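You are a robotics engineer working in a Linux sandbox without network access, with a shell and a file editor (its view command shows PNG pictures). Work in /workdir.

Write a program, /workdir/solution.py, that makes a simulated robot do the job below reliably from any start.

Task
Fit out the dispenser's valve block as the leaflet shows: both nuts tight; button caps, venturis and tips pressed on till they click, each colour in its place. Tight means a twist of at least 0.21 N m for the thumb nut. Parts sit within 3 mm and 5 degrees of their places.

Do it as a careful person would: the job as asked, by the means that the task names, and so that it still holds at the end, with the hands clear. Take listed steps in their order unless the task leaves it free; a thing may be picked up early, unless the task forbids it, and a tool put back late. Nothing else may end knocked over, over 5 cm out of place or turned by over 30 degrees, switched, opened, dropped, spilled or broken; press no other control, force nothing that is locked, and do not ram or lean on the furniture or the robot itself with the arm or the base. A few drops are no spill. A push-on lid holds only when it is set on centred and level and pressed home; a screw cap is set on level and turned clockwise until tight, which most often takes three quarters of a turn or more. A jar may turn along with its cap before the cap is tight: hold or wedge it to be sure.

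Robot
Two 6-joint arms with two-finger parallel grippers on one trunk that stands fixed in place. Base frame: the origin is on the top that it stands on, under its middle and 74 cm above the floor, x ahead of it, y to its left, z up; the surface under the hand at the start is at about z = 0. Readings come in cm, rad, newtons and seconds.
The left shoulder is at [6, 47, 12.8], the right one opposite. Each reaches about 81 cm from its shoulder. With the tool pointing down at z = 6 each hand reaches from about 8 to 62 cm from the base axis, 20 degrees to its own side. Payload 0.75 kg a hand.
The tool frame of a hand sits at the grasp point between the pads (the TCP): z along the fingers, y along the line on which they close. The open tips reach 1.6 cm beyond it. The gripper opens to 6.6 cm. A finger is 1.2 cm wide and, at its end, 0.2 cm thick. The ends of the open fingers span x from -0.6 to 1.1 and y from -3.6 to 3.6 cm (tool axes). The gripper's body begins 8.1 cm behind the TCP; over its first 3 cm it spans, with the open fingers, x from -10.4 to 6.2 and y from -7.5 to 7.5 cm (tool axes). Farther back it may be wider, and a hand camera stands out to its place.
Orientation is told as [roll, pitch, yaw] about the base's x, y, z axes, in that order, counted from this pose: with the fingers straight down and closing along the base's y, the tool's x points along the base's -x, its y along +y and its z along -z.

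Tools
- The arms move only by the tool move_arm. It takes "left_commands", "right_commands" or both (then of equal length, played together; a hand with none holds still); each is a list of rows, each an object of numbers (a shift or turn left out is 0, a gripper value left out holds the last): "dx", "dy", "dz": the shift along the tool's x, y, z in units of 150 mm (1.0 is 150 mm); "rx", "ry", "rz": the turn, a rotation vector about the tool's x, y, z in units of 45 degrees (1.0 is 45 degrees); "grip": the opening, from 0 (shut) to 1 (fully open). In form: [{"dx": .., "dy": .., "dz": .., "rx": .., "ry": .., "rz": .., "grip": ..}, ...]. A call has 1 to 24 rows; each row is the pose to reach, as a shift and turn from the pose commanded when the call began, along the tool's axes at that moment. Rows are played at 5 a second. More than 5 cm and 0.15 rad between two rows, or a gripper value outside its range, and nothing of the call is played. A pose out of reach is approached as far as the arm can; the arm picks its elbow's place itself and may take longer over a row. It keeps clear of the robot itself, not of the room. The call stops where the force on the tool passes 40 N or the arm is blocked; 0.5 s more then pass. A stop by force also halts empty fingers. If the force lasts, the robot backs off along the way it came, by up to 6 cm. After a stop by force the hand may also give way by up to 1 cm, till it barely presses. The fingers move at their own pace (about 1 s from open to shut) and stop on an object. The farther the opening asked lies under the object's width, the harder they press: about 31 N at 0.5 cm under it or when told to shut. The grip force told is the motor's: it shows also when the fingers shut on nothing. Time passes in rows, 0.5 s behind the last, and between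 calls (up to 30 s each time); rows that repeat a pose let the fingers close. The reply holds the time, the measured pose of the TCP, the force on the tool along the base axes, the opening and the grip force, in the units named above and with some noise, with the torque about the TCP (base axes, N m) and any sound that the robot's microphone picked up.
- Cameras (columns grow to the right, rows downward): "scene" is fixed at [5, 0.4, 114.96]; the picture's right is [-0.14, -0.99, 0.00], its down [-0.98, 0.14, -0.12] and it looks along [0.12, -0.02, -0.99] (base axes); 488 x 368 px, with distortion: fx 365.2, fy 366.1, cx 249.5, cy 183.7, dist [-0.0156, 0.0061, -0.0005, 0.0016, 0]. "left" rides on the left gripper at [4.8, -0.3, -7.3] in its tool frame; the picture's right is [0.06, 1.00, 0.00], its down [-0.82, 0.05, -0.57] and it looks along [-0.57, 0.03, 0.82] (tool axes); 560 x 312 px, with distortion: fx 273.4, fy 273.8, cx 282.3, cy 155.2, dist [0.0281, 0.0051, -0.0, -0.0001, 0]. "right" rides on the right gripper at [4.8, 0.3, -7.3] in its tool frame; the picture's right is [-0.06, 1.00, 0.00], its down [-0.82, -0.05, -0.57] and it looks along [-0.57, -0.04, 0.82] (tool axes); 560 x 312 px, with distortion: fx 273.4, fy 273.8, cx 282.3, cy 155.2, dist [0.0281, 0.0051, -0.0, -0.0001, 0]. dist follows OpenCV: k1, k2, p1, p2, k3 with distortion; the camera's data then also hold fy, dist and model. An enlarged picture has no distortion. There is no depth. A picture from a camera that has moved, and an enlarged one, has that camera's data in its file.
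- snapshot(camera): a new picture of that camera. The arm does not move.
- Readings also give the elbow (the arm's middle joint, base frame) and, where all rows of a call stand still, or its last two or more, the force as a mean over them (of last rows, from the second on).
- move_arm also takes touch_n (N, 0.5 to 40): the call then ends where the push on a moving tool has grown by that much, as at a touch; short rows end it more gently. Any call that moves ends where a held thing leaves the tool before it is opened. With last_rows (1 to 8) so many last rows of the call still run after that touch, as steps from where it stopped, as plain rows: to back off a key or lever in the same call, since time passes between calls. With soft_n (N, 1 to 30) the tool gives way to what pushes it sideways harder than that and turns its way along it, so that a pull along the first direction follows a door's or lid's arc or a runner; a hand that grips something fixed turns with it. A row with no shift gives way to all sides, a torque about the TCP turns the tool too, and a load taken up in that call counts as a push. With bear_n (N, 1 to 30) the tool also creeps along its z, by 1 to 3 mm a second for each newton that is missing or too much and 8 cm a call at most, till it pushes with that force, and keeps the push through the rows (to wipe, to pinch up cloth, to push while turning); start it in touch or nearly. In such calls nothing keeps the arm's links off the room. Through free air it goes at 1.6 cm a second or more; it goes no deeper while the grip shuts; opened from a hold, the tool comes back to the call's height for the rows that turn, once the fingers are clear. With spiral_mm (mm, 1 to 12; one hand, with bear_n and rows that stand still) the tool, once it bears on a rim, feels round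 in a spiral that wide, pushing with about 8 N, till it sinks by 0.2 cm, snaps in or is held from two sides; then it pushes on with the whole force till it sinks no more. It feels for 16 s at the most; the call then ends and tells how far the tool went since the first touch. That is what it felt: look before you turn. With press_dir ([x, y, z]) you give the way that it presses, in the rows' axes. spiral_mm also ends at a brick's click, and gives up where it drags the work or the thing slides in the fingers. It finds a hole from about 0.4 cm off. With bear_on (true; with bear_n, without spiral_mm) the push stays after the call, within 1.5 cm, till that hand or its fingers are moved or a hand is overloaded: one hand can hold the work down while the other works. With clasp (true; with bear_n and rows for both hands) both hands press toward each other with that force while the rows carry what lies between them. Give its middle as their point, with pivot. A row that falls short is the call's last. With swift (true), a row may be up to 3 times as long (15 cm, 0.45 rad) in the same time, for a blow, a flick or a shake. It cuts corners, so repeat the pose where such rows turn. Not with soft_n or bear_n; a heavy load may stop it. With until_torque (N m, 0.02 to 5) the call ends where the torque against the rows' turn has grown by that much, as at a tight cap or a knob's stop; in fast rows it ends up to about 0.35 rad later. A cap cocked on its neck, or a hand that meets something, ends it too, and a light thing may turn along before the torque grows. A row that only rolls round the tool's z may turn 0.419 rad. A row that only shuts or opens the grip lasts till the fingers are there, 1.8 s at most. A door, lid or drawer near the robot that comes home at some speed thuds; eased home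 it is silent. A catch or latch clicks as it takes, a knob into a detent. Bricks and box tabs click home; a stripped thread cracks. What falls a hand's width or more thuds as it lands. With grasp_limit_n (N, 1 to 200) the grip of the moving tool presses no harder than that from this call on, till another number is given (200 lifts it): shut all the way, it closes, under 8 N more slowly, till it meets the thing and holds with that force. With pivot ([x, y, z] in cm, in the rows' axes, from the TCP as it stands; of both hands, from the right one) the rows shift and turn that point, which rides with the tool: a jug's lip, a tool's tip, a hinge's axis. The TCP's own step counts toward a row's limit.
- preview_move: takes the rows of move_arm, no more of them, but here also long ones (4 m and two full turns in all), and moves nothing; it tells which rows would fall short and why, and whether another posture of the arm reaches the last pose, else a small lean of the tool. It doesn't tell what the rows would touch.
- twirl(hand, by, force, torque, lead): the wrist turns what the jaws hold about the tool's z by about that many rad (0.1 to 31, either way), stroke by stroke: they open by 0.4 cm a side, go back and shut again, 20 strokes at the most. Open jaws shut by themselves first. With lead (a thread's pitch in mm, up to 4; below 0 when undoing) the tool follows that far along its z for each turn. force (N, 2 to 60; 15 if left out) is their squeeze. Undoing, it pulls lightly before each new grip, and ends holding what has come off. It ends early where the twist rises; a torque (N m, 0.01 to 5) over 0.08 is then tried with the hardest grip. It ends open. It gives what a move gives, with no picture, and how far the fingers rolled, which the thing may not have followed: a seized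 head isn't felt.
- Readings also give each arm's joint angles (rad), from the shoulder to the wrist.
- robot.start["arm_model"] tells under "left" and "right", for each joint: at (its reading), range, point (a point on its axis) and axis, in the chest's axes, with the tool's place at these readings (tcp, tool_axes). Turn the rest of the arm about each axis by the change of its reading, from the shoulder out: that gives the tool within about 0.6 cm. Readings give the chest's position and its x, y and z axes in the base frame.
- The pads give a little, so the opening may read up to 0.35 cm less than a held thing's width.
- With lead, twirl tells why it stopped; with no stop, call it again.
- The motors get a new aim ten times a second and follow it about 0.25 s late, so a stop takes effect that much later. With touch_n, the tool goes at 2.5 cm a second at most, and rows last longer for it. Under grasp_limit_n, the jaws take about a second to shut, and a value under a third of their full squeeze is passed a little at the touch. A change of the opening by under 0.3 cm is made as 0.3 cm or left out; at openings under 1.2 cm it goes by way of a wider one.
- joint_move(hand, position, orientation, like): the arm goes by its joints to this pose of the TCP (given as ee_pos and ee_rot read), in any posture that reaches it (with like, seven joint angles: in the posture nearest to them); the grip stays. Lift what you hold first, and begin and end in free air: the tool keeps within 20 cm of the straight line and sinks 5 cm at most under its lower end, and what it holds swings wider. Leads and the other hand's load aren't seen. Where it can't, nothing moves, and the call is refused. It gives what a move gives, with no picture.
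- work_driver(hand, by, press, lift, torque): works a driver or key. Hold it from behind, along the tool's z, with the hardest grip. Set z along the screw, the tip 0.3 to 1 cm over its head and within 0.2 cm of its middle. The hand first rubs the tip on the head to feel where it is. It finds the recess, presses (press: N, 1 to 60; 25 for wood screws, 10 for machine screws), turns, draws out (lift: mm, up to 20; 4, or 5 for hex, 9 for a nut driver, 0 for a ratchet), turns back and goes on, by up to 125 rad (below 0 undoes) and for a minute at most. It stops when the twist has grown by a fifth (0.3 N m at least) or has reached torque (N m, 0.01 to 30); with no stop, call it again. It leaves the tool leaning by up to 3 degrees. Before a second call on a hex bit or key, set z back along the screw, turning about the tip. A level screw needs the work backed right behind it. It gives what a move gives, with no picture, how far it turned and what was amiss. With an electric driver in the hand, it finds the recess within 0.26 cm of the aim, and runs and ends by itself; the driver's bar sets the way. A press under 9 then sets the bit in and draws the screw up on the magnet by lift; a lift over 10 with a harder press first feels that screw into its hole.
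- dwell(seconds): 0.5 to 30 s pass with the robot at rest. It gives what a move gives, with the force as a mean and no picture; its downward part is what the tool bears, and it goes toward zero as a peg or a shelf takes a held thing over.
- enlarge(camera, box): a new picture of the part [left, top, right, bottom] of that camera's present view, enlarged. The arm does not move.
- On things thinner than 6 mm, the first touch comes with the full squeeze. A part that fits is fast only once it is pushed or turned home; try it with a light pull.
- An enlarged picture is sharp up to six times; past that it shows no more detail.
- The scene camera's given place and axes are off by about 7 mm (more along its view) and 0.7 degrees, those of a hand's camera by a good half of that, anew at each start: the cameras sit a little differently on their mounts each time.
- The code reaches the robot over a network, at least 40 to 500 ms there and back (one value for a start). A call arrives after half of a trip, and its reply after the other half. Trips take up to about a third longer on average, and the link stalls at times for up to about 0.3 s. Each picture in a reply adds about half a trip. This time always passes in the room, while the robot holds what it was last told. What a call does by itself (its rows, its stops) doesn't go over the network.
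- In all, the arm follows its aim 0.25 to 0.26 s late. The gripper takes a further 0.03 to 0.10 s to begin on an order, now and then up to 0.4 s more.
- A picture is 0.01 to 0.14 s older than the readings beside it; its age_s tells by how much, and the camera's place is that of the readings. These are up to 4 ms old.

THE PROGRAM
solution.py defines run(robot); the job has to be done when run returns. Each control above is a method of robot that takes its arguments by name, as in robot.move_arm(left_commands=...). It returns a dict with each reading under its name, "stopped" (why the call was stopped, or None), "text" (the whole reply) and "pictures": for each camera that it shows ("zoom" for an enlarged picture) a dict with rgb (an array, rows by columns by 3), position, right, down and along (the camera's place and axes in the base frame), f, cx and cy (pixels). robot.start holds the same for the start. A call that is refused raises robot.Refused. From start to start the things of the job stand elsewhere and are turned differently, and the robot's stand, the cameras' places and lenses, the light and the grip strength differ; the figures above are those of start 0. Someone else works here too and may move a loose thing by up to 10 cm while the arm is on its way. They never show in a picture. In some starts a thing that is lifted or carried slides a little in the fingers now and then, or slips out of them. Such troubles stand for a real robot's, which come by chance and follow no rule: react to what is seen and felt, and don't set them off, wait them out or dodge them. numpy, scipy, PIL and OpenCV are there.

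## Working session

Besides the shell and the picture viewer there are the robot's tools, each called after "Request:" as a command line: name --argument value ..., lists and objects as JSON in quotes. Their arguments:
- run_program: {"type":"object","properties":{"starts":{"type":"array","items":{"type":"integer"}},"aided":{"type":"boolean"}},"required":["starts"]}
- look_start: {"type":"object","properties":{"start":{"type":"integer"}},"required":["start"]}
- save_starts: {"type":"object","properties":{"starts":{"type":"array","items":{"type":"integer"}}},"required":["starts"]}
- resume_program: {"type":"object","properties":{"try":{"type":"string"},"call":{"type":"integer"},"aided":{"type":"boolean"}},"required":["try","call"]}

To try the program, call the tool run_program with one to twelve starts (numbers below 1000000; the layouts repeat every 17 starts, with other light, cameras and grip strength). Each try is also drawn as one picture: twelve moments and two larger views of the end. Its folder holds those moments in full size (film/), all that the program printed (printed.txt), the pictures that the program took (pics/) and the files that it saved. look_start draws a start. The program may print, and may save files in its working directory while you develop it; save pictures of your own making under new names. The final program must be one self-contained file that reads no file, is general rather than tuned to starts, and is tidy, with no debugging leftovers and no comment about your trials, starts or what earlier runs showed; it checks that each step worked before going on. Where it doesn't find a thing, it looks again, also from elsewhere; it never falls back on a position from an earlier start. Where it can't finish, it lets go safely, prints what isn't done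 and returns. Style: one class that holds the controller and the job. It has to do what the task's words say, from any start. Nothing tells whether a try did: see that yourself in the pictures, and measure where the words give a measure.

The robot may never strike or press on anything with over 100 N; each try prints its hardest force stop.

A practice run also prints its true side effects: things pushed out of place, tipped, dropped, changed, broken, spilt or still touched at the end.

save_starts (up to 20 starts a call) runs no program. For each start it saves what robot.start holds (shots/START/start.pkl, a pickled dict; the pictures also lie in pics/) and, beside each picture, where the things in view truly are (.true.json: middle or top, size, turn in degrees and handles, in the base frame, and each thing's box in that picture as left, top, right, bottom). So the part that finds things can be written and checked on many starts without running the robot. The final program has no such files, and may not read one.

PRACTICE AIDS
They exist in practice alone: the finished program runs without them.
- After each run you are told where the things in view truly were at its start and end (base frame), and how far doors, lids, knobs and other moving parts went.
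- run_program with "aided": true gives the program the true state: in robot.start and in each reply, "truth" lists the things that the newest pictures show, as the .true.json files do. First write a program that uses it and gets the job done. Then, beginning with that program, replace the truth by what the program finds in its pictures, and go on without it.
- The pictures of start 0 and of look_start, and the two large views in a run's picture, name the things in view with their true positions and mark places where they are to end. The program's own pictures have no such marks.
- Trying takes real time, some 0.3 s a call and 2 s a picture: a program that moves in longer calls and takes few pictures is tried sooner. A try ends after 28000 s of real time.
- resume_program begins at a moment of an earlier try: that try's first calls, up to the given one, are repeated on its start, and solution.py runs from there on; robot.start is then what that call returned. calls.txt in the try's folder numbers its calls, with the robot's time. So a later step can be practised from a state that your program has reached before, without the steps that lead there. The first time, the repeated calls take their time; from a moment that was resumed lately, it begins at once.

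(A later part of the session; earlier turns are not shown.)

```bash
cd /workdir && cat dev/dbg.py dev/tools.py dev/ed.py dev/build.py
```

```text
import sys,pickle,time,copy,traceback
sys.path.insert(0,'/workdir/dev')
from sol import *
np.set_printoptions(linewidth=200,suppress=True,precision=2)
def slim(sh):
    d=SimpleNamespace(**{k:v for k,v in vars(sh).items() if k in ('hand','f','width','centre','reading','truth','time','tag','tool','camera','call')})
    d.jpg=cv2.imencode('.jpg',sh.rgb[...,::-1],[cv2.IMWRITE_JPEG_QUALITY,97,cv2.IMWRITE_JPEG_SAMPLING_FACTOR,cv2.IMWRITE_JPEG_SAMPLING_FACTOR_444])[1]; return d
def tell(p): return f"{p.kind}/{p.colour}{centre_of(p).round(1)}{'L%.0f'%np.degrees(np.arctan2(p.frame[1,2],p.frame[0,2])) if lies(p.frame) else '^v'[int(p.frame[2,2]<0)]}:{p.merit:.2f}"
def tilt(T): return round(float(np.degrees(np.arccos(np.clip(-T[2,2],-1,1)))))
class D(Fitter):
    def __init__(s,robot,state=None):
        s.log=[]; s.shots=[]; s.tag=''; s.t0=time.time(); s.calls=0; s.out=open('log.txt','w'); s.last=None
        if state is None: Fitter.__init__(s,robot)
        else:
            Fitter.__init__(s,SimpleNamespace(start=pickle.load(open('/workdir/shots/0/start.pkl','rb'))))
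            s.__dict__.update(pickle.load(open(state,'rb')) if isinstance(state,str) else state); s.robot=robot; s.reply={**s.reply,**robot.start}
    def say(s,*a): print(f"[{s.calls} {s.reply['time']:.0f}]",*a,file=s.out,flush=True)
    def call(s,name,**k):
        try: r=Fitter.call(s,name,**k)
        except s.robot.Refused as e: s.say('REFUSED',name,e); raise
        s.calls+=1
        if name not in('enlarge','preview_move'):
            s.log.append(dict(call=s.calls,name=name,tag=s.tag,args={a:b for a,b in k.items() if 'commands' not in a},reply={a:b for a,b in r.items() if a not in('pictures','truth','arm_model')}))
            L=[l for l in r['text'].splitlines() if not l.startswith(('left_','right_','chest','time')) and 'joints allow' not in l]
            if r.get('stopped') or L: s.say('TEXT',name,r.get('stopped'),' / '.join(L)[:400])
        return r
    def state(s): return {k:v for k,v in vars(s).items() if k not in('robot','log','shots','t0','out')}
    def checkpoint(s,name=None):
        d=s.state(); d['reply']={k:v for k,v in d['reply'].items() if k!='pictures'}
        pickle.dump(d,open(f'cp{s.calls}.pkl','wb')); name and s.say('checkpoint',name,'real',round(time.time()-s.t0))
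    def play(s,hand,c,*a,**k):
        q0=s.joints(hand)-s.offset[hand]
        ok=Fitter.play(s,hand,c,*a,**k); s.log[-1].update(hand=hand,commands=np.array(c),q0=q0,q=s.joints(hand)-s.offset[hand])
        return ok
    def shoot(s,hand,*a,**k):
        sh=Fitter.shoot(s,hand,*a,**k); sh.truth=s.reply.get('truth'); sh.time=s.reply['time']; sh.tag=s.tag; sh.call=s.calls
        s.shots.append(slim(sh)); return sh
    def dump(s,name='D.pkl'):
        pickle.dump(SimpleNamespace(**{k:v for k,v in vars(s).items() if k not in('robot','out')}),open(name,'wb'))
    def fit(s,*a,**k):
        s.last=Fitter.fit(s,*a,**k); s.scores=getattr(s,'scores',[])[-12:]+[round(float(s.last.score),2)]; return s.last
    def survey(s,*a,**k):
        s.tag='survey'; s.say('SURVEY',a,k); r=Fitter.survey(s,*a,**k); s.say('surveyed',len(s.boards),s.leaflet is not None,len(s.those('loose'))); return r
    def fit_out(s,kind):
        s.say('STEP',kind); s.checkpoint(kind); r=Fitter.fit_out(s,kind); s.say('STEP END',kind,r); return r
    def move_on(s,p,*a):
        if not p.examined: s.checkpoint()
        return Fitter.move_on(s,p,*a)
    def shift_away(s,p): s.say('SHIFT',tell(p)); return Fitter.shift_away(s,p)
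    def set_aside(s,h): s.say('SET ASIDE'); return Fitter.set_aside(s,h)
    def enter(s,p,h,T): r=Fitter.enter(s,p,h,T); s.say('enter',r,round(s.height(h,T),2)); return r
    def on_seat(s,*a): r=Fitter.on_seat(s,*a); s.say(' on seat',round(r.score,2),r.count,round(r.rise,2)); return r
    def learn(s,h):
        s.tag='cal'; r=Fitter.learn(s,h); s.say('learn',h,r,len(s.sightings),s.offset[h]*57.3,twist(s.block)); return r
    def revise(s,shots):
        old=s.those('loose'); Fitter.revise(s,shots); new=s.those('loose')
        s.say('revise','-',[tell(p) for p in old if p.state!='loose'],'+',[tell(p) for p in new if not any(p is q for q in old)])
    def identify(s,shots,p):
        s.scores=[]; c=centre_of(p); r=Fitter.identify(s,shots,p); s.say(' identify',r,tell(p),centre_of(p)-c,s.scores); return r
    def examine(s,p):
        s.tag='examine '+p.kind; s.say('EXAMINE',tell(p)); return Fitter.examine(s,p)
    def plan(s,p,*a,**k):
        t=time.process_time(); m=Fitter.plan(s,p,*a,**k)
        s.say('PLAN',tell(p),*([m.hand,round(m.cost,1),tilt(m.take),tilt(m.put),'open',round(m.opening,1),m.goal[:3,3],m.goal[:3,2],m.place] if m else ['NONE']),f'{time.process_time()-t:.1f}s'); return m
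    def take(s,p,m):
        s.tag='take '+p.kind; s.scores=[]; c=centre_of(p); r=Fitter.take(s,p,m); s.say('take',p.state,s.scores,centre_of(p)-c,'w',s.width(m.hand),s.reply[m.hand+'_gripper_force'],s.reply[m.hand+'_contact_force']); s.tag='carry '+p.kind; return r
    def put_down(s,p,m):
        r=Fitter.put_down(s,p,m); s.say('put',p.state,p.examined,s.scores[-1:],centre_of(p)-middle(p.kind,m.goal)); return r
    def look_in_hand(s,h):
        p=s.held[h]; old=p.in_hand; s.scores=[]; r=Fitter.look_in_hand(s,h)
        s.say(' in hand',s.scores,middle(p.kind,p.in_hand)-middle(p.kind,old),twist(p.in_hand@inverse(old))[3:]*57,'w',s.width(h)); return r
    def block_here(s,sh):
        b=Fitter.block_here(s,sh); d=b@inverse(s.block); s.say(' block',s.scores[-1],s.last.count,(d@sh.tool-sh.tool)[:3,3],twist(d)[3:]*57); return b
    def nudge(s,h,T,P,w):
        n=s.calls; m=s.miss(h,T,P); Fitter.nudge(s,h,T,P,w); s.calls>n and s.say(f' nudge {m:.2f}->{s.miss(h,T,P):.2f} in',s.calls-n)
    def push(s,h,T,F):
        r=Fitter.push(s,h,T,F); s.say(f' push {F}',((s.tool(h)-T)@s.held[h].in_hand)[:3,3] if s.held[h] else None,s.reply[h+'_contact_force'],s.width(h)); return r
    def let_go(s,h,*a):
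        f=s.reply[h+'_contact_force']; p=s.held[h]; Fitter.let_go(s,h,*a); s.say(' let go',f,p.frame[:3,3],p.frame[:3,2]*57)
    def truth(s,name): return [(t['centre'],t['yaw'],t['tilt'],*[(k,v) for k,v in t.items() if k not in('name','centre','yaw','tilt','size','box','foot_top_z')]) for t in s.reply.get('truth',[]) if name in t['name']]
def full(robot,state=None,cls=D):
    s=cls(robot,state)
    try:
        if state is None: s.work()
        else:
            s.locate_block=s.learn=lambda *a:True; real=s.survey
            def skip(): del s.survey,s.locate_block,s.learn
            s.survey=skip; s.work()
    except Exception: s.say(traceback.format_exc()); print('CRASH')
    finally: s.say('END real',round(time.time()-s.t0),sorted(s.done)); s.dump()
import sys,pickle,glob,time,json
sys.path.insert(0,'/workdir/dev')
from sol import *
np.set_printoptions(linewidth=200,suppress=True,precision=3)
def sheet(ims,cols,name='/workdir/tmp/a.png',size=None,labels=None):
    size=size or (ims[0].shape[1],ims[0].shape[0]); ims=[cv2.resize(np.ascontiguousarray(i),size,interpolation=cv2.INTER_AREA if i.shape[1]>size[0] else cv2.INTER_CUBIC) for i in ims]
    for k,i in enumerate(ims):
        if labels: cv2.putText(i,str(labels[k]),(3,14),0,0.45,(0,0,0),3); cv2.putText(i,str(labels[k]),(3,14),0,0.45,(255,255,0),1)
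    ims+=[ims[0]*0]*(-len(ims)%cols)
    cv2.imwrite(name,np.vstack([np.hstack(ims[i:i+cols]) for i in range(0,len(ims),cols)])[...,::-1])
def load(p): return pickle.load(open(sorted(glob.glob('/workdir/runs/'+p))[-1],'rb'))
def bare(offset=None,mount=None):
    s=Fitter.__new__(Fitter); s.offset=offset or {h:np.zeros(6) for h in SIDE}; s.mount=mount; s.sightings=[]; s.parts=[]; s.fixtures=[]; return s
def overlay(shot,items,z=1,mask=True):
    im=cv2.resize(shot.rgb,None,fx=z,fy=z,interpolation=cv2.INTER_CUBIC).copy()
    if mask: cv2.drawContours(im,[((c+.5)*z).astype(int) for c in cv2.findContours(shot.free.astype(np.uint8),cv2.RETR_LIST,cv2.CHAIN_APPROX_NONE)[0]],-1,(255,0,255),1)
    for form,T in items:
        for u in Fitter.edges(shot,form,T)[1]:
            u=((u+.5)*z-.5).round().astype(int); im[u[1]:u[1]+1+(z>1),u[0]:u[0]+1+(z>1)]=(0,255,0)
    return im
def revive(p):
    d=load(p); s=Fitter.__new__(Fitter); s.__dict__.update(vars(d)); return s
def mosaic(s,shots,level=0,corner=(-10,-75),size=(475,750),cell=0.2):
    best=np.zeros(size[::-1]); out=np.zeros(size[::-1]+(3,),np.uint8); X,Y=np.meshgrid(np.arange(size[0])*cell+corner[0],np.arange(size[1])*cell+corner[1])
    for sh in shots:
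        s.develop(sh); e=sh.camera[:3,3]; w=(s.from_above(sh,sh.free,corner,size,cell,level)>0.99)*e[2]/np.sqrt((X-e[0])**2+(Y-e[1])**2+e[2]**2)
        m=w>best; best[m]=w[m]; out[m]=s.from_above(sh,sh.rgb,corner,size,cell,level)[m]
    return np.ascontiguousarray(out.transpose(1,0,2)[::-1,::-1])
def crop(sh,u,r): return cv2.getRectSubPix(sh.rgb,(2*r,2*r),tuple(map(float,u)))
def closeups(sts=(0,2,3,6,7,11,15)):
    C={}
    for st in sts:
        s=revive(f'014_start{st}/D.pkl')
        for sh in s.shots:
            if isinstance(sh.tag,tuple) and sh.f>400:
                s.develop(sh); C.setdefault(sh.tag[0],[]).append((st,sh,project(sh,sh.tag[1][None])[0]))
    return C
def parfit(s,make,par,items,free,scales=(4,3,2,1.5,1,1),spread=(1,1,.5,.05,.05,.05),verbose=True):
    """items: list of [shots, frame, others]; joint GN over shared params and per-item poses."""
    par=dict(par)
    for sc in scales:
        form=make(par); H=np.eye(len(free))*4; g=np.zeros(len(free)); scs=[]
        for it in items:
            f=s.fit(it[0],form,it[1],spread,scales=(sc,sc),others=it[2]); it[1]=f.frame; scs.append(f.score); rows=[]
            for sh in it[0]:
                P,U,N=s.edges(sh,form,f.frame,it[2])
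                if not len(P): continue
                eye=apply(inverse(f.frame),[sh.camera[:3,3]])[0]; step=5*norm(eye)/sh.f
                L=apply(f.frame,outline(form,eye,step)[0]); idx=np.argmin(norm(P[:,None]-L[None]),1)
                cols=[]
                for k in free:
                    L2=outline(make({**par,k:par[k]+1e-6}),eye,step)[0]
                    if len(L2)!=len(L): cols.append(0*idx); continue
                    cols.append(((project(sh,apply(f.frame,L2)[idx])-U)*N).sum(1)/1e-6)
                for j in range(6):
                    d=np.zeros(6); d[j]=1e-6; A=pose(f.frame[:3,3]); cols.append(((project(sh,apply(A@pose(d[:3],d[3:])@inverse(A),P))-U)*N).sum(1)/1e-6)
                o,w=s.nearest_edge(sh,U,N,sc); rows.append(np.c_[np.transpose(cols),o,w/(1+(o/sc)**2)**2])
            if not rows: continue
            R=np.vstack(rows); J,o,w=R[:,:-2],R[:,-2],R[:,-1]; A=J.T@(J*w[:,None]); b=J.T@(w*o); n=len(free)
            K=A[:n,n:]@np.linalg.inv(A[n:,n:]+np.diag(1/np.square(spread))); H+=A[:n,:n]-K@A[n:,:n]; g+=b[:n]-K@b[n:]
        for k,d in zip(free,np.linalg.solve(H,g)): par[k]+=float(d)
    if verbose: print({k:round(v,3) for k,v in par.items()},'score',np.round(np.percentile(scs,[0,50,100]),2))
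    return par
def recal(s):
    s.sightings=[]
    for sh in s.shots:
        if sh.tag=='cal':
            s.develop(sh); f=s.fit([sh],BLOCK,s.block,(3,3,3,.1,.1,.1),scales=(3,2,1.5,1,1))
            if f.score>.65: s.note(sh,f)
    s.calibrate()
    for sh in s.shots: s.develop(sh)
    return s
_load=load
def load(p):
    d=_load(p)
    for sh in getattr(d,'shots',[]):
        if hasattr(sh,'jpg'): sh.rgb=np.ascontiguousarray(cv2.imdecode(sh.jpg,1)[...,::-1])
    return d
def show(p,lo,hi,cols=4,size=(420,234),every=1):
    s=revive(p+'/D.pkl') if isinstance(p,str) else p
    S=[sh for sh in s.shots if lo<=sh.call<=hi][::every]; sheet([sh.rgb for sh in S],cols,size=size,labels=[f'{sh.call} {sh.tag}' for sh in S])
if __name__=='__main__': show(sys.argv[1],*map(int,sys.argv[2:4]),every=int(sys.argv[4]) if sys.argv[4:] else 1)
def sub(path,a,b):
    path='/workdir/dev/parts/'+path if '/' not in path else path
    t=open(path).read(); assert t.count(a)==1,(path,a,t.count(a))
    open(path,'w').write(t.replace(a,b))
def cut(path,a,b,new):
    path='/workdir/dev/parts/'+path if '/' not in path else path
    t=open(path).read(); assert t.count(a)==1,(path,a,t.count(a)); i=t.index(a); j=t.index(b,i+1) if b else len(t)
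    open(path,'w').write(t[:i]+new+t[j:])
import glob
open('/workdir/dev/sol.py','w').write(''.join(open(f).read() for f in sorted(glob.glob('/workdir/dev/parts/*.py'))))
```

```bash
cd /workdir && python dev/build.py
```

```text
(no output)
```

Request:
run_program --starts '[0]' --aided true

```text
start 0: the program ran to its end; ended at 1890 s after 1059 calls; force stops 0; side effects: none; picture: runs/024_start0/film.png
truly, at the start (base frame, cm): inlet strainer middle [12.5, 28.2, 1.4], turned -7.0 degrees; inlet strainer middle [45.1, 23.9, 1.4], turned -120.0 degrees; inlet strainer middle [18.3, 11.8, 1.4], turned -115.0 degrees; inlet strainer middle [23.0, 33.2, 1.4], turned 42.0 degrees; retaining plate middle [45.8, -5.1, 1.8], turned -91.0 degrees; venturi middle [38.1, 40.4, 1.2], turned 161.0 degrees; metering tip middle [25.1, -54.0, 0.8], turned -155.0 degrees; button cap middle [29.2, -43.4, 2.7], turned 95.0 degrees; venturi middle [35.3, 13.9, 1.2], turned 70.0 degrees; metering tip middle [39.7, -25.1, 0.8], turned -40.0 degrees; button cap middle [33.6, -27.2, 1.3], turned 36.0 degrees; venturi middle [52.6, 19.2, 1.2], turned -79.0 degrees; metering tip middle [23.8, -27.8, 0.8], turned -49.0 degrees; button cap middle [29.2, -52.3, 0.9], turned 156.0 degrees; venturi middle [60.8, 25.3, 1.2], turned 63.0 degrees; metering tip middle [26.3, -46.9, 0.8], turned -122.0 degrees
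truly, at the end (base frame, cm): retaining plate middle [32.1, -6.5, 7.3], turned -90.0 degrees; venturi middle [27.2, -9.8, 6.9], turned 66.0 degrees; metering tip middle [23.9, 3.4, 5.6], turned -56.0 degrees; button cap middle [30.8, 3.4, 8.8], turned 50.0 degrees; venturi middle [27.2, -3.2, 6.9], turned -11.0 degrees; metering tip middle [23.9, -3.2, 5.6], turned 8.0 degrees; button cap middle [30.8, -3.2, 8.8], turned -54.0 degrees; venturi middle [27.2, -16.4, 6.9], turned 9.0 degrees; metering tip middle [23.9, -9.8, 5.6], turned -30.0 degrees; button cap middle [30.8, -9.8, 8.8], turned -174.0 degrees; venturi middle [27.2, 3.4, 6.9], turned 117.0 degrees; metering tip middle [23.9, -16.4, 5.6], turned 141.0 degrees; button cap middle [30.8, -16.4, 8.8], turned 133.0 degrees; thumb nut middle [32.1, 8.1, 8.4], turned -43.0 degrees; thumb nut middle [32.1, -21.1, 8.4], turned 44.0 degrees; tip board middle [36.5, -39.0, 0.9], turned -90.0 degrees
The valve block is fitted out.
```

View /workdir/runs/024_start0/film.png

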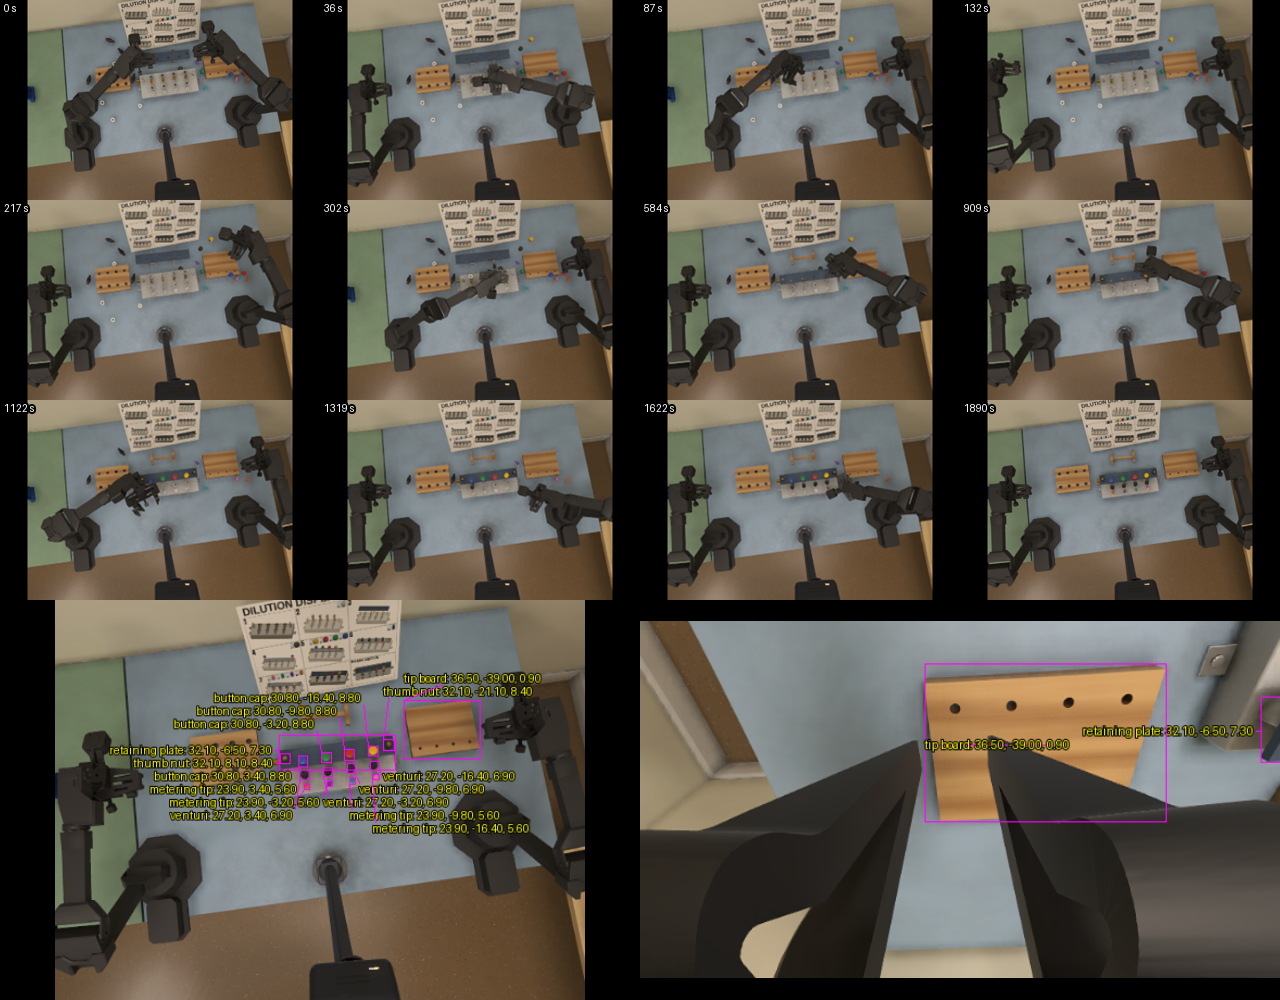

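```bash
cd /workdir; wc runs/024_start0/log.txt; cut -c1-190 runs/024_start0/log.txt | head -220
```

```text
  534  6455 36361 runs/024_start0/log.txt
[30 52] learn right True 11 [-0.02  0.49 -0.75  0.48 -0.42 -3.08] [31.22 -6.41  3.94  0.    0.    0.  ]
[53 93] learn left True 22 [ 0.08  0.29 -0.15  0.52 -3.13 -0.15] [31.63 -6.69  3.92  0.    0.   -0.01]
[53 93] SURVEY () {}
[108 202] revise - [] + ['tip/pink[ 26.7 -46.9   0.8]L-15:0.90', 'cap/yellow[ 53.6 -36.5   0.9]^:0.86', 'venturi/black[61.7 25.1  1.1]L-120:0.85', 'cap/red[ 29.6 -52.4   0.9]^:0.85', 'tip/te
[108 202] surveyed 2 True 20
[108 202] STEP strainer
[108 202] checkpoint strainer real 95
[108 202] EXAMINE strainer/pale[19.4 11.7  1.4]^:0.82
[113 224] revise - [] + []
[113 224]  identify True strainer/pale[19.2 11.7  1.4]^:0.82 [-0.15 -0.04  0.03] [0.95]
[113 224] PLAN strainer/pale[19.2 11.7  1.4]^:0.82 left 0.2 8 8 open 3.6 [34.39  3.19  4.  ] [0. 0. 1.] 0 0.1s
[119 231] take held [0.96] [-0.02 -0.01  0.01] w 2.14 31.2 [-0.2, 0.4, -1.3]
[122 235]  in hand [0.89] [ 0.02  0.02 -0.02] [-0.08  0.05 -0.01] w 2.14
[122 235]  block 0.7 201 [ 0.02 -0.01 -0.03] [ 0.1   0.05 -0.  ]
[125 237]  in hand [0.91] [-0.  0.  0.] [-0.05 -0.03 -0.01] w 2.14
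[125 237]  block 0.7 210 [-0.02 -0.02 -0.04] [ 0.08  0.   -0.01]
[128 242]  push 4 [-0.03  0.05  0.16] [-1.7, 0.6, 1.1] 2.14
[128 242] enter True 0.16
[131 246]  let go [-1.7, 0.6, 1.1] [34.35  3.24  4.11] [-0.14 -0.07 57.  ]
[133 246]  block 0.75 213 [-0.03 -0.   -0.03] [0.05 0.01 0.06]
[133 246]  on seat 0.93 175 0.12
[133 246] EXAMINE strainer/pale[13.7 28.1  1.4]^:0.82
[136 250] revise - [] + []
[136 250]  identify True strainer/pale[13.5 28.   1.4]^:0.82 [-0.15 -0.02  0.04] [0.95]
[136 250] PLAN strainer/pale[13.5 28.   1.4]^:0.82 left 0.2 8 8 open 3.6 [34.34 -3.41  4.  ] [0. 0. 1.] 1 0.1s
[142 258] take held [0.96] [-0.02  0.02  0.05] w 2.15 30.9 [0.1, 0.3, -1.2]
[146 266]  in hand [0.96] [0.01 0.04 0.  ] [-0.18  0.6  -0.02] w 2.14
[146 266]  block 0.63 438 [ 0.03 -0.02  0.02] [ 0.07  0.07 -0.06]
[149 272]  push 4 [-0.    0.01  0.04] [1.1, -2.4, 3.2] 2.14
[149 272] enter True 0.04
[152 276]  let go [1.1, -2.4, 3.2] [34.36 -3.42  4.05] [ 0.01  0.05 57.  ]
[154 276]  block 0.67 483 [ 0.04 -0.05  0.  ] [0.02 0.05 0.  ]
[154 276]  on seat 0.89 178 0.09
[154 276] EXAMINE strainer/pale[24.1 33.1  1.4]^:0.79
[157 280] revise - [] + []
[157 280]  identify True strainer/pale[24.1 33.   1.4]^:0.79 [-0.   -0.14  0.03] [0.96]
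[157 280] PLAN strainer/pale[24.1 33.   1.4]^:0.79 left 1.4 22 23 open 3.6 [ 34.29 -10.01   4.  ] [0. 0. 1.] 2 0.1s
[162 287]  nudge 0.19->0.06 in 1
[164 290] take held [0.99] [0.01 0.02 0.02] w 2.19 30.7 [-1.0, 0.8, -1.0]
[167 295]  in hand [0.9] [-0.05  0.08 -0.03] [-0.   -1.44 -0.01] w 2.19
[167 295]  block 0.74 371 [ 0.07 -0.04  0.06] [ 0.09 -0.02  0.04]
[170 300]  nudge 0.15->0.02 in 2
[172 300]  in hand [0.88] [0.01 0.   0.01] [-0.03  0.74 -0.01] w 2.19
[172 300]  block 0.72 320 [ 0.04 -0.    0.01] [-0.02  0.03  0.15]
[175 305]  push 4 [-0.05  0.02  0.08] [2.1, -5.1, 8.0] 2.19
[175 305] enter True 0.08
[178 309]  let go [2.1, -5.1, 8.0] [ 34.28 -10.02   4.15] [ 0.01  0.21 57.  ]
[180 309]  block 0.75 397 [ 0.07 -0.01  0.03] [ 0.12 -0.02  0.14]
[180 309]  on seat 0.99 113 0.11
[180 309] EXAMINE strainer/pale[46.1 23.8  1.4]^:0.71
[183 314] revise - [] + []
[183 314]  identify True strainer/pale[46.2 23.6  1.3]^:0.71 [ 0.08 -0.2  -0.02] [0.99]
[183 314] PLAN strainer/pale[46.2 23.6  1.3]^:0.71 left 2.7 15 15 open 3.6 [16.  6.  0.] [0. 0. 1.] None 0.1s
[188 322]  nudge 0.18->0.09 in 1
[190 324] take held [0.99] [ 0.01  0.04 -0.03] w 2.13 31.1 [1.6, -0.2, -0.9]
[193 329]  in hand [0.91] [0.   0.06 0.04] [-0.3  -0.09  0.09] w 2.13
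[197 335]  let go [0.3, -0.6, 3.0] [15.87  5.94  0.04] [-0.    0.11 57.  ]
[199 335] put loose True [0.96] [-0.1  -0.08  0.04]
[199 335] PLAN strainer/pale[15.9  5.9  1.4]^:0.71 right 0.7 15 15 open 3.6 [ 34.23 -16.61   4.  ] [0. 0. 1.] 3 0.1s
[207 352] take held [0.95] [ 0.04  0.13 -0.02] w 2.17 31.2 [0.0, -1.1, -1.6]
[210 356]  in hand [0.91] [0.01 0.02 0.  ] [-0.04  0.26 -0.01] w 2.17
[210 356]  block 0.69 261 [-0.    0.02  0.  ] [-0.01  0.03 -0.08]
[213 358]  in hand [0.92] [-0.01  0.    0.  ] [-0.04 -0.46 -0.01] w 2.17
[213 358]  block 0.75 245 [0.   0.03 0.01] [-0.05  0.03 -0.02]
[216 364]  push 4 [ 0.05 -0.01  0.11] [0.6, 0.1, 3.5] 2.17
[216 364] enter True 0.11
[219 367]  let go [0.6, 0.1, 3.5] [ 34.28 -16.59   4.12] [ 0.06  0.06 57.  ]
[221 367]  block 0.75 260 [-0.01  0.01 -0.  ] [-0.    0.03 -0.12]
[221 367]  on seat 0.91 164 0.11
[221 367] STEP END strainer True
[221 367] STEP plate
[221 367] checkpoint plate real 179
[221 367] EXAMINE plate/slate[46.6 -5.4  1.7]^:1.00
[224 376] revise - [] + []
[224 376]  identify True plate/slate[46.6 -5.4  1.7]^:1.00 [-0.01 -0.05  0.  ] [0.91, 0.79]
[224 376] PLAN plate/slate[46.6 -5.4  1.7]^:1.00 right 0.2 7 8 open 6.6 [32.93 -6.7   6.8 ] [0. 0. 1.] 0 0.0s
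[229 387] take held [0.98] [0.03 0.09 0.02] w 5.34 30.6 [0.6, 0.8, -2.8]
[231 390]  in hand [0.95] [ 0.   -0.02 -0.  ] [-0.   -0.05 -0.07] w 5.34
[231 390]  block 0.79 76 [ 0.04  0.01 -0.01] [-0.04 -0.03  0.03]
[234 394]  nudge 0.11->0.06 in 2
[235 394]  in hand [0.93] [ 0. -0.  0.] [-0.02 -0.01 -0.  ] w 5.34
[235 394]  block 0.79 83 [ 0.01  0.04 -0.01] [-0.01 -0.02  0.06]
[238 400]  push 4 [-0.01 -0.02  0.04] [1.1, 2.0, 6.5] 5.34
[238 400] enter True 0.04
[241 404]  let go [1.1, 2.0, 6.5] [32.93 -6.68  6.83] [ 0.01 -0.03 57.  ]
[242 404]  block 0.79 251 [ 0.01  0.03 -0.04] [ 0.04 -0.08 -0.1 ]
[242 404]  on seat 0.95 128 0.1
[242 404] STEP END plate True
[242 404] STEP nut
[242 404] checkpoint nut real 197
[242 404] EXAMINE nut/black[ 48.7 -29.    0.8]^:0.75
[245 407] revise - [] + []
[245 407]  identify True cap/yellow[ 53.5 -36.5   0.9]^:0.86 [-0.04  0.03 -0.01] [0.8]
[245 407]  identify True nut/black[ 48.6 -29.    0.7]^:0.75 [-0.04 -0.01 -0.04] [0.9, 0.9, 0.89]
[245 407] PLAN nut/black[ 48.6 -29.    0.7]^:0.75 right 0.0 0 0 open 4.1 [ 32.81 -21.32   7.6 ] [0. 0. 1.] 1 0.1s
[251 416] take held [0.88] [-0.06  0.02 -0.03] w 2.49 30.7 [0.5, 0.0, -1.0]
[254 419]  in hand [0.97] [-0.1  -0.02  0.05] [ 0.16 -0.88 -0.34] w 2.49
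[254 419]  block 0.7 202 [-0.01 -0.05  0.06] [-0.04  0.01 -0.17]
[256 423]  push 4 [0.02 0.08 0.04] [0.3, 1.3, 0.1] 2.49
[256 423] enter True 0.79
[257 485] TEXT twirl None fingers rolled: 18.326 / strokes: 7
[258 546] TEXT twirl None fingers rolled: 15.708 / strokes: 6
[259 584] TEXT twirl the twist at the wrist rose to the torque asked for fingers rolled: 5.55 / strokes: 4 / stopped: the twist at the wrist rose to the torque asked for
[262 588]  let go [0.8, -0.2, 0.3] [ 32.86 -21.38   7.6 ] [ 0.69  1.64 56.97]
[264 588]  block 0.98 15 [ 0.    0.02 -0.  ] [ 0.   -0.01 -0.01]
[264 588]  on seat 0.85 221 -0.0
[264 588] EXAMINE nut/black[ 38.1 -14.9   0.8]^:0.73
[270 600] revise - [] + ['strainer/pale[43.5 -7.1  1.3]^:0.68']
[270 600]  identify True nut/black[ 38.  -15.    0.7]^:0.73 [-0.07 -0.06 -0.  ] [0.89, 0.91, 0.87]
[270 600] PLAN nut/black[ 38.  -15.    0.7]^:0.73 right 3.3 30 30 open 4.1 [22. 18.  0.] [0. 0. 1.] None 0.2s
[276 613]  nudge 0.10->0.04 in 1
[278 615] take held [0.74] [0.01 0.04 0.01] w 2.5 30.5 [-1.1, -0.6, -1.3]
[282 622]  in hand [0.92] [-0.03  0.02 -0.08] [ 0.03 -4.9  -0.49] w 2.5
[282 622] put held False [0.92] [ 16.06 -32.93   0.01]
[282 622] PLAN nut/black[ 38.1 -14.9   0.8]^:0.73 right 4.7 35 35 open 2.8 [16.  8.  0.] [0. 0. 1.] None 0.1s
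[285 625]  in hand [0.92] [-0.01  0.    0.02] [-0.17  0.39 -0.23] w 2.5
[289 632]  let go [0.0, 1.1, 2.2] [16.08  8.13  0.13] [-0.18 -0.4  57.  ]
[291 632] put loose True [0.85] [ 0.02  0.24 -0.01]
[291 632] PLAN nut/black[16.   8.2  0.7]^:0.73 left 2.0 15 15 open 4.1 [22. 28.  0.] [0. 0. 1.] None 0.1s
[297 645]  nudge 0.11->0.03 in 1
[299 648] take held [0.9] [-0.08 -0.03  0.  ] w 2.5 30.7 [0.7, -2.3, -2.4]
[302 651]  in hand [0.92] [-0.02  0.   -0.03] [ 0.07 -0.41  0.21] w 2.5
[306 658]  let go [-1.5, 0.9, 2.2] [22.19 28.02  0.01] [-0.42  0.11 57.  ]
[308 658] put loose True [0.91] [ 0.16  0.03 -0.01]
[308 658] PLAN nut/black[22.2 28.   0.7]^:0.73 left 0.1 0 0 open 4.1 [33.04  7.92  7.6 ] [0. 0. 1.] 0 0.0s
[314 665] take held [0.93] [ 0.06  0.   -0.03] w 2.49 30.9 [0.7, -0.2, -0.5]
[317 668]  in hand [0.94] [-0.   -0.01 -0.  ] [ 0.07 -0.52  0.11] w 2.49
[317 668]  block 0.94 23 [-0.02 -0.01 -0.01] [ 0.  0. -0.]
[320 670]  in hand [0.95] [ 0.   -0.   -0.01] [0.11 0.08 0.04] w 2.49
[320 670]  block 0.95 24 [-0.02  0.01 -0.02] [ 0. -0. -0.]
[322 674]  push 4 [0.05 0.02 0.08] [1.3, -0.7, 0.2] 2.49
[322 674] enter True 0.83
[323 743] TEXT twirl None fingers rolled: 16.232 / strokes: 6
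[324 805] TEXT twirl None fingers rolled: 15.708 / strokes: 6
[325 862] TEXT twirl the twist at the wrist rose to the torque asked for fingers rolled: 7.278 / strokes: 5 / stopped: the twist at the wrist rose to the torque asked for
[328 866]  let go [-0.2, -0.8, 0.3] [32.95  8.22  8.02] [ 1.15 -0.68 56.98]
[330 866]  block 0.65 146 [ 0.02  0.05 -0.03] [-0.01 -0.01 -0.09]
[330 866]  on seat 0.88 222 -0.0
[330 866] STEP END nut True
[330 866] STEP cap
[330 866] checkpoint cap real 402
[330 866] EXAMINE cap/yellow[ 53.5 -36.5   0.9]^:0.86
[336 877] revise - [] + []
[336 877]  identify True cap/yellow[ 53.6 -36.5   0.9]^:0.86 [ 0.04 -0.    0.01] [0.8]
[336 877] PLAN cap/yellow[ 53.6 -36.5   0.9]^:0.86 right 0.1 0 0 open 3.9 [ 31.55 -16.59   7.84] [0. 0. 1.] 3 0.0s
[346 891]  nudge 0.17->0.12 in 6
[348 894] take held [0.84] [-0.02 -0.01 -0.03] w 2.47 31.0 [0.8, -0.2, -1.0]
[351 898]  in hand [0.93] [0.01 0.07 0.01] [-0.08  0.42  0.02] w 2.47
[351 898]  block 0.93 63 [ 0.01  0.04 -0.01] [-0.01 -0.01  0.02]
[357 906]  nudge 0.14->0.04 in 5
[359 906]  in hand [0.94] [-0. -0.  0.] [-0.02  0.    0.  ] w 2.47
[359 906]  block 0.96 61 [-0.01  0.03 -0.01] [-0.04 -0.03  0.06]
[361 910]  push 6 [ 0.01 -0.01  0.13] [-0.3, -1.1, 4.5] 2.47
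[362 911]  push 10 [ 0.   -0.03  0.11] [0.8, -0.6, 8.8] 2.47
[363 912] TEXT move_arm None heard: snap
[363 912]  push 14 [ 0.01 -0.02  0.01] [2.6, 1.6, 12.5] 2.47
[363 912] enter True 0.01
[366 917]  let go [2.6, 1.6, 12.5] [ 31.55 -16.57   7.84] [-0.17  0.08 57.  ]
[368 917]  block 0.97 48 [0.01 0.02 0.  ] [-0.04 -0.02  0.06]
[368 917]  on seat 0.84 157 0.09
[368 917] EXAMINE cap/red[ 29.6 -52.4   0.9]^:0.85
[371 922] revise - [] + []
[371 922]  identify True cap/red[ 29.6 -52.4   0.9]^:0.85 [ 0.03 -0.04  0.03] [0.86]
[371 922] PLAN cap/red[ 29.6 -52.4   0.9]^:0.85 right 0.1 0 0 open 3.9 [31.6  -9.99  7.84] [0. 0. 1.] 2 0.0s
[378 931]  nudge 0.13->0.09 in 3
[380 933] take held [0.82] [ 0.01  0.02 -0.03] w 2.45 31.1 [0.0, -0.4, -2.6]
[383 938]  in hand [0.93] [ 0.02  0.08 -0.01] [ 0.14  0.23 -0.01] w 2.45
[383 938]  block 0.9 189 [0.   0.   0.01] [-0.02 -0.02  0.06]
[385 942]  push 6 [0.05 0.01 0.07] [0.5, 1.2, 9.4] 2.45
[386 943] TEXT move_arm None heard: snap
[386 943]  push 10 [ 0.01 -0.   -0.01] [0.8, 1.7, 8.7] 2.45
[386 943] enter True -0.01
[389 947]  let go [0.8, 1.7, 8.7] [31.61 -9.98  7.83] [ 0.11 -0.03 57.  ]
[391 947]  block 0.93 160 [0.03 0.01 0.01] [ 0.04 -0.05  0.04]
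[391 947]  on seat 0.8 157 0.05
[391 947] EXAMINE cap/green[ 34.4 -27.6   1.3]L120:0.81
[395 955] revise - [] + []
[395 955]  identify True cap/green[ 34.2 -27.4   1.2]L126:0.81 [-0.19  0.21 -0.06] [0.95, 0.95, 0.95, 0.61, 0.63, 0.59]
[395 955] PLAN cap/green[ 34.2 -27.4   1.2]L126:0.81 right 12.0 15 0 open 3.3 [ 15.38 -23.38   1.3 ] [ 0.71 -0.71  0.  ] None 0.3s
[405 970]  nudge 0.10->0.12 in 6
[407 972] take held [0.97] [-0.03 -0.03 -0.1 ] w 2.45 30.8 [-0.6, -0.5, -1.2]
[411 980]  in hand [0.96] [-0.15 -0.04  0.02] [0.   0.16 0.67] w 2.45
[415 986]  let go [0.1, -1.4, 3.6] [ 15.33 -23.55   1.12] [ 40.82 -39.78   0.02]
[417 986] put loose True [0.91] [-0.08 -0.11 -0.08]
[417 986] PLAN cap/green[ 15.9 -24.1   1.2]L-44:0.81 right 2.0 53 38 open 3.9 [31.65 -3.39  7.84] [0. 0. 1.] 1 0.0s
[425 1002]  nudge 0.19->0.09 in 3
[427 1005] take held [0.91] [-0.15  0.1   0.11] w 2.45 30.9 [0.9, 0.8, -2.0]
[431 1014]  in hand [0.96] [ 0.15  0.12 -0.22] [0.54 1.19 0.4 ] w 2.45
[431 1014]  block 0.86 141 [-0.03 -0.04 -0.03] [-0.   -0.1   0.04]
[434 1016]  in hand [0.96] [ 0.02 -0.01 -0.03] [ 0.39 -0.17  0.29] w 2.45
[434 1016]  block 0.82 127 [-0.01 -0.04 -0.03] [-0.03 -0.09 -0.06]
[436 1020] TEXT move_arm None heard: snap
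[436 1020]  push 6 [0.02 0.05 0.21] [0.3, -1.0, 10.5] 2.45
[436 1020] enter True 0.21
[439 1024]  let go [0.3, -1.0, 10.5] [31.67 -3.38  8.02] [ 0.04 -0.21 57.  ]
[441 1024]  block 0.87 168 [-0.02 -0.03 -0.02] [-0.04 -0.1  -0.09]
[441 1024]  on seat 0.84 143 0.43
[441 1024] EXAMINE cap/blue[ 30.  -43.5   0.9]^:0.70
[444 1029] revise - ['cap/blue[ 30.  -43.5   0.9]^:0.70'] + ['cap/blue[ 28.9 -43.8   0.9]^:0.84']
[444 1029]  identify True tip/pink[ 26.7 -47.    0.8]L-17:0.90 [ 0.04 -0.11  0.  ] [0.89, 0.89, 0.92, 0.5, 0.56, 0.52]
[444 1029]  identify False cap/blue[ 28.9 -43.8   0.9]^:0.84 [0. 0. 0.] [0.49]
[444 1029] EXAMINE cap/blue[ 28.9 -43.8   0.9]^:0.84
[447 1032] revise - [] + ['cap/blue[ 29.7 -43.5   2.7]^:0.83']
[447 1032]  identify True tip/pink[ 26.7 -47.    0.8]L-17:0.90 [0.01 0.   0.  ] [0.9, 0.9, 0.89, 0.53, 0.64, 0.51]
[447 1032]  identify True cap/blue[ 29.5 -43.9   0.9]^:0.84 [ 0.63 -0.13 -0.  ] [0.98]
[447 1032]  identify True cap/blue[ 29.7 -43.6   2.7]^:0.83 [ 0.05 -0.03  0.02] [0.85]
[447 1032] PLAN cap/blue[ 29.5 -43.9   0.9]^:0.84 NONE 0.1s
[447 1032] PLAN cap/blue[ 29.7 -43.6   2.7]^:0.83 right 0.1 0 0 open 3.9 [31.71  3.21  7.84] [0. 0. 1.] 0 0.0s
[453 1042]  nudge 0.14->0.08 in 2
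[455 1044] take held [0.78] [-0.02  0.02 -0.03] w 2.46 30.8 [0.1, 0.6, -2.3]
[458 1050]  in hand [0.92] [-0.02  0.14  0.08] [-0.01  0.46 -0.01] w 2.46
[458 1050]  block 0.8 226 [ 0.04  0.03 -0.02] [-0.2  -0.1  -0.02]
[462 1056]  nudge 0.10->0.05 in 3
[464 1056]  in hand [0.94] [-0.    0.    0.01] [ 0.03 -0.06 -0.  ] w 2.46
[464 1056]  block 0.81 215 [0.03 0.02 0.  ] [-0.19 -0.1  -0.  ]
[466 1059]  push 6 [0.02 0.02 0.57] [-1.4, -1.6, 11.6] 2.46
[467 1060] TEXT move_arm None heard: snap
[467 1060]  push 10 [ 0.   -0.04 -0.14] [1.2, 1.3, 12.9] 2.46
[467 1060] enter True -0.14
[470 1064]  let go [1.2, 1.3, 12.9] [31.74  3.18  7.7 ] [ 0.15  0.6  57.  ]
```

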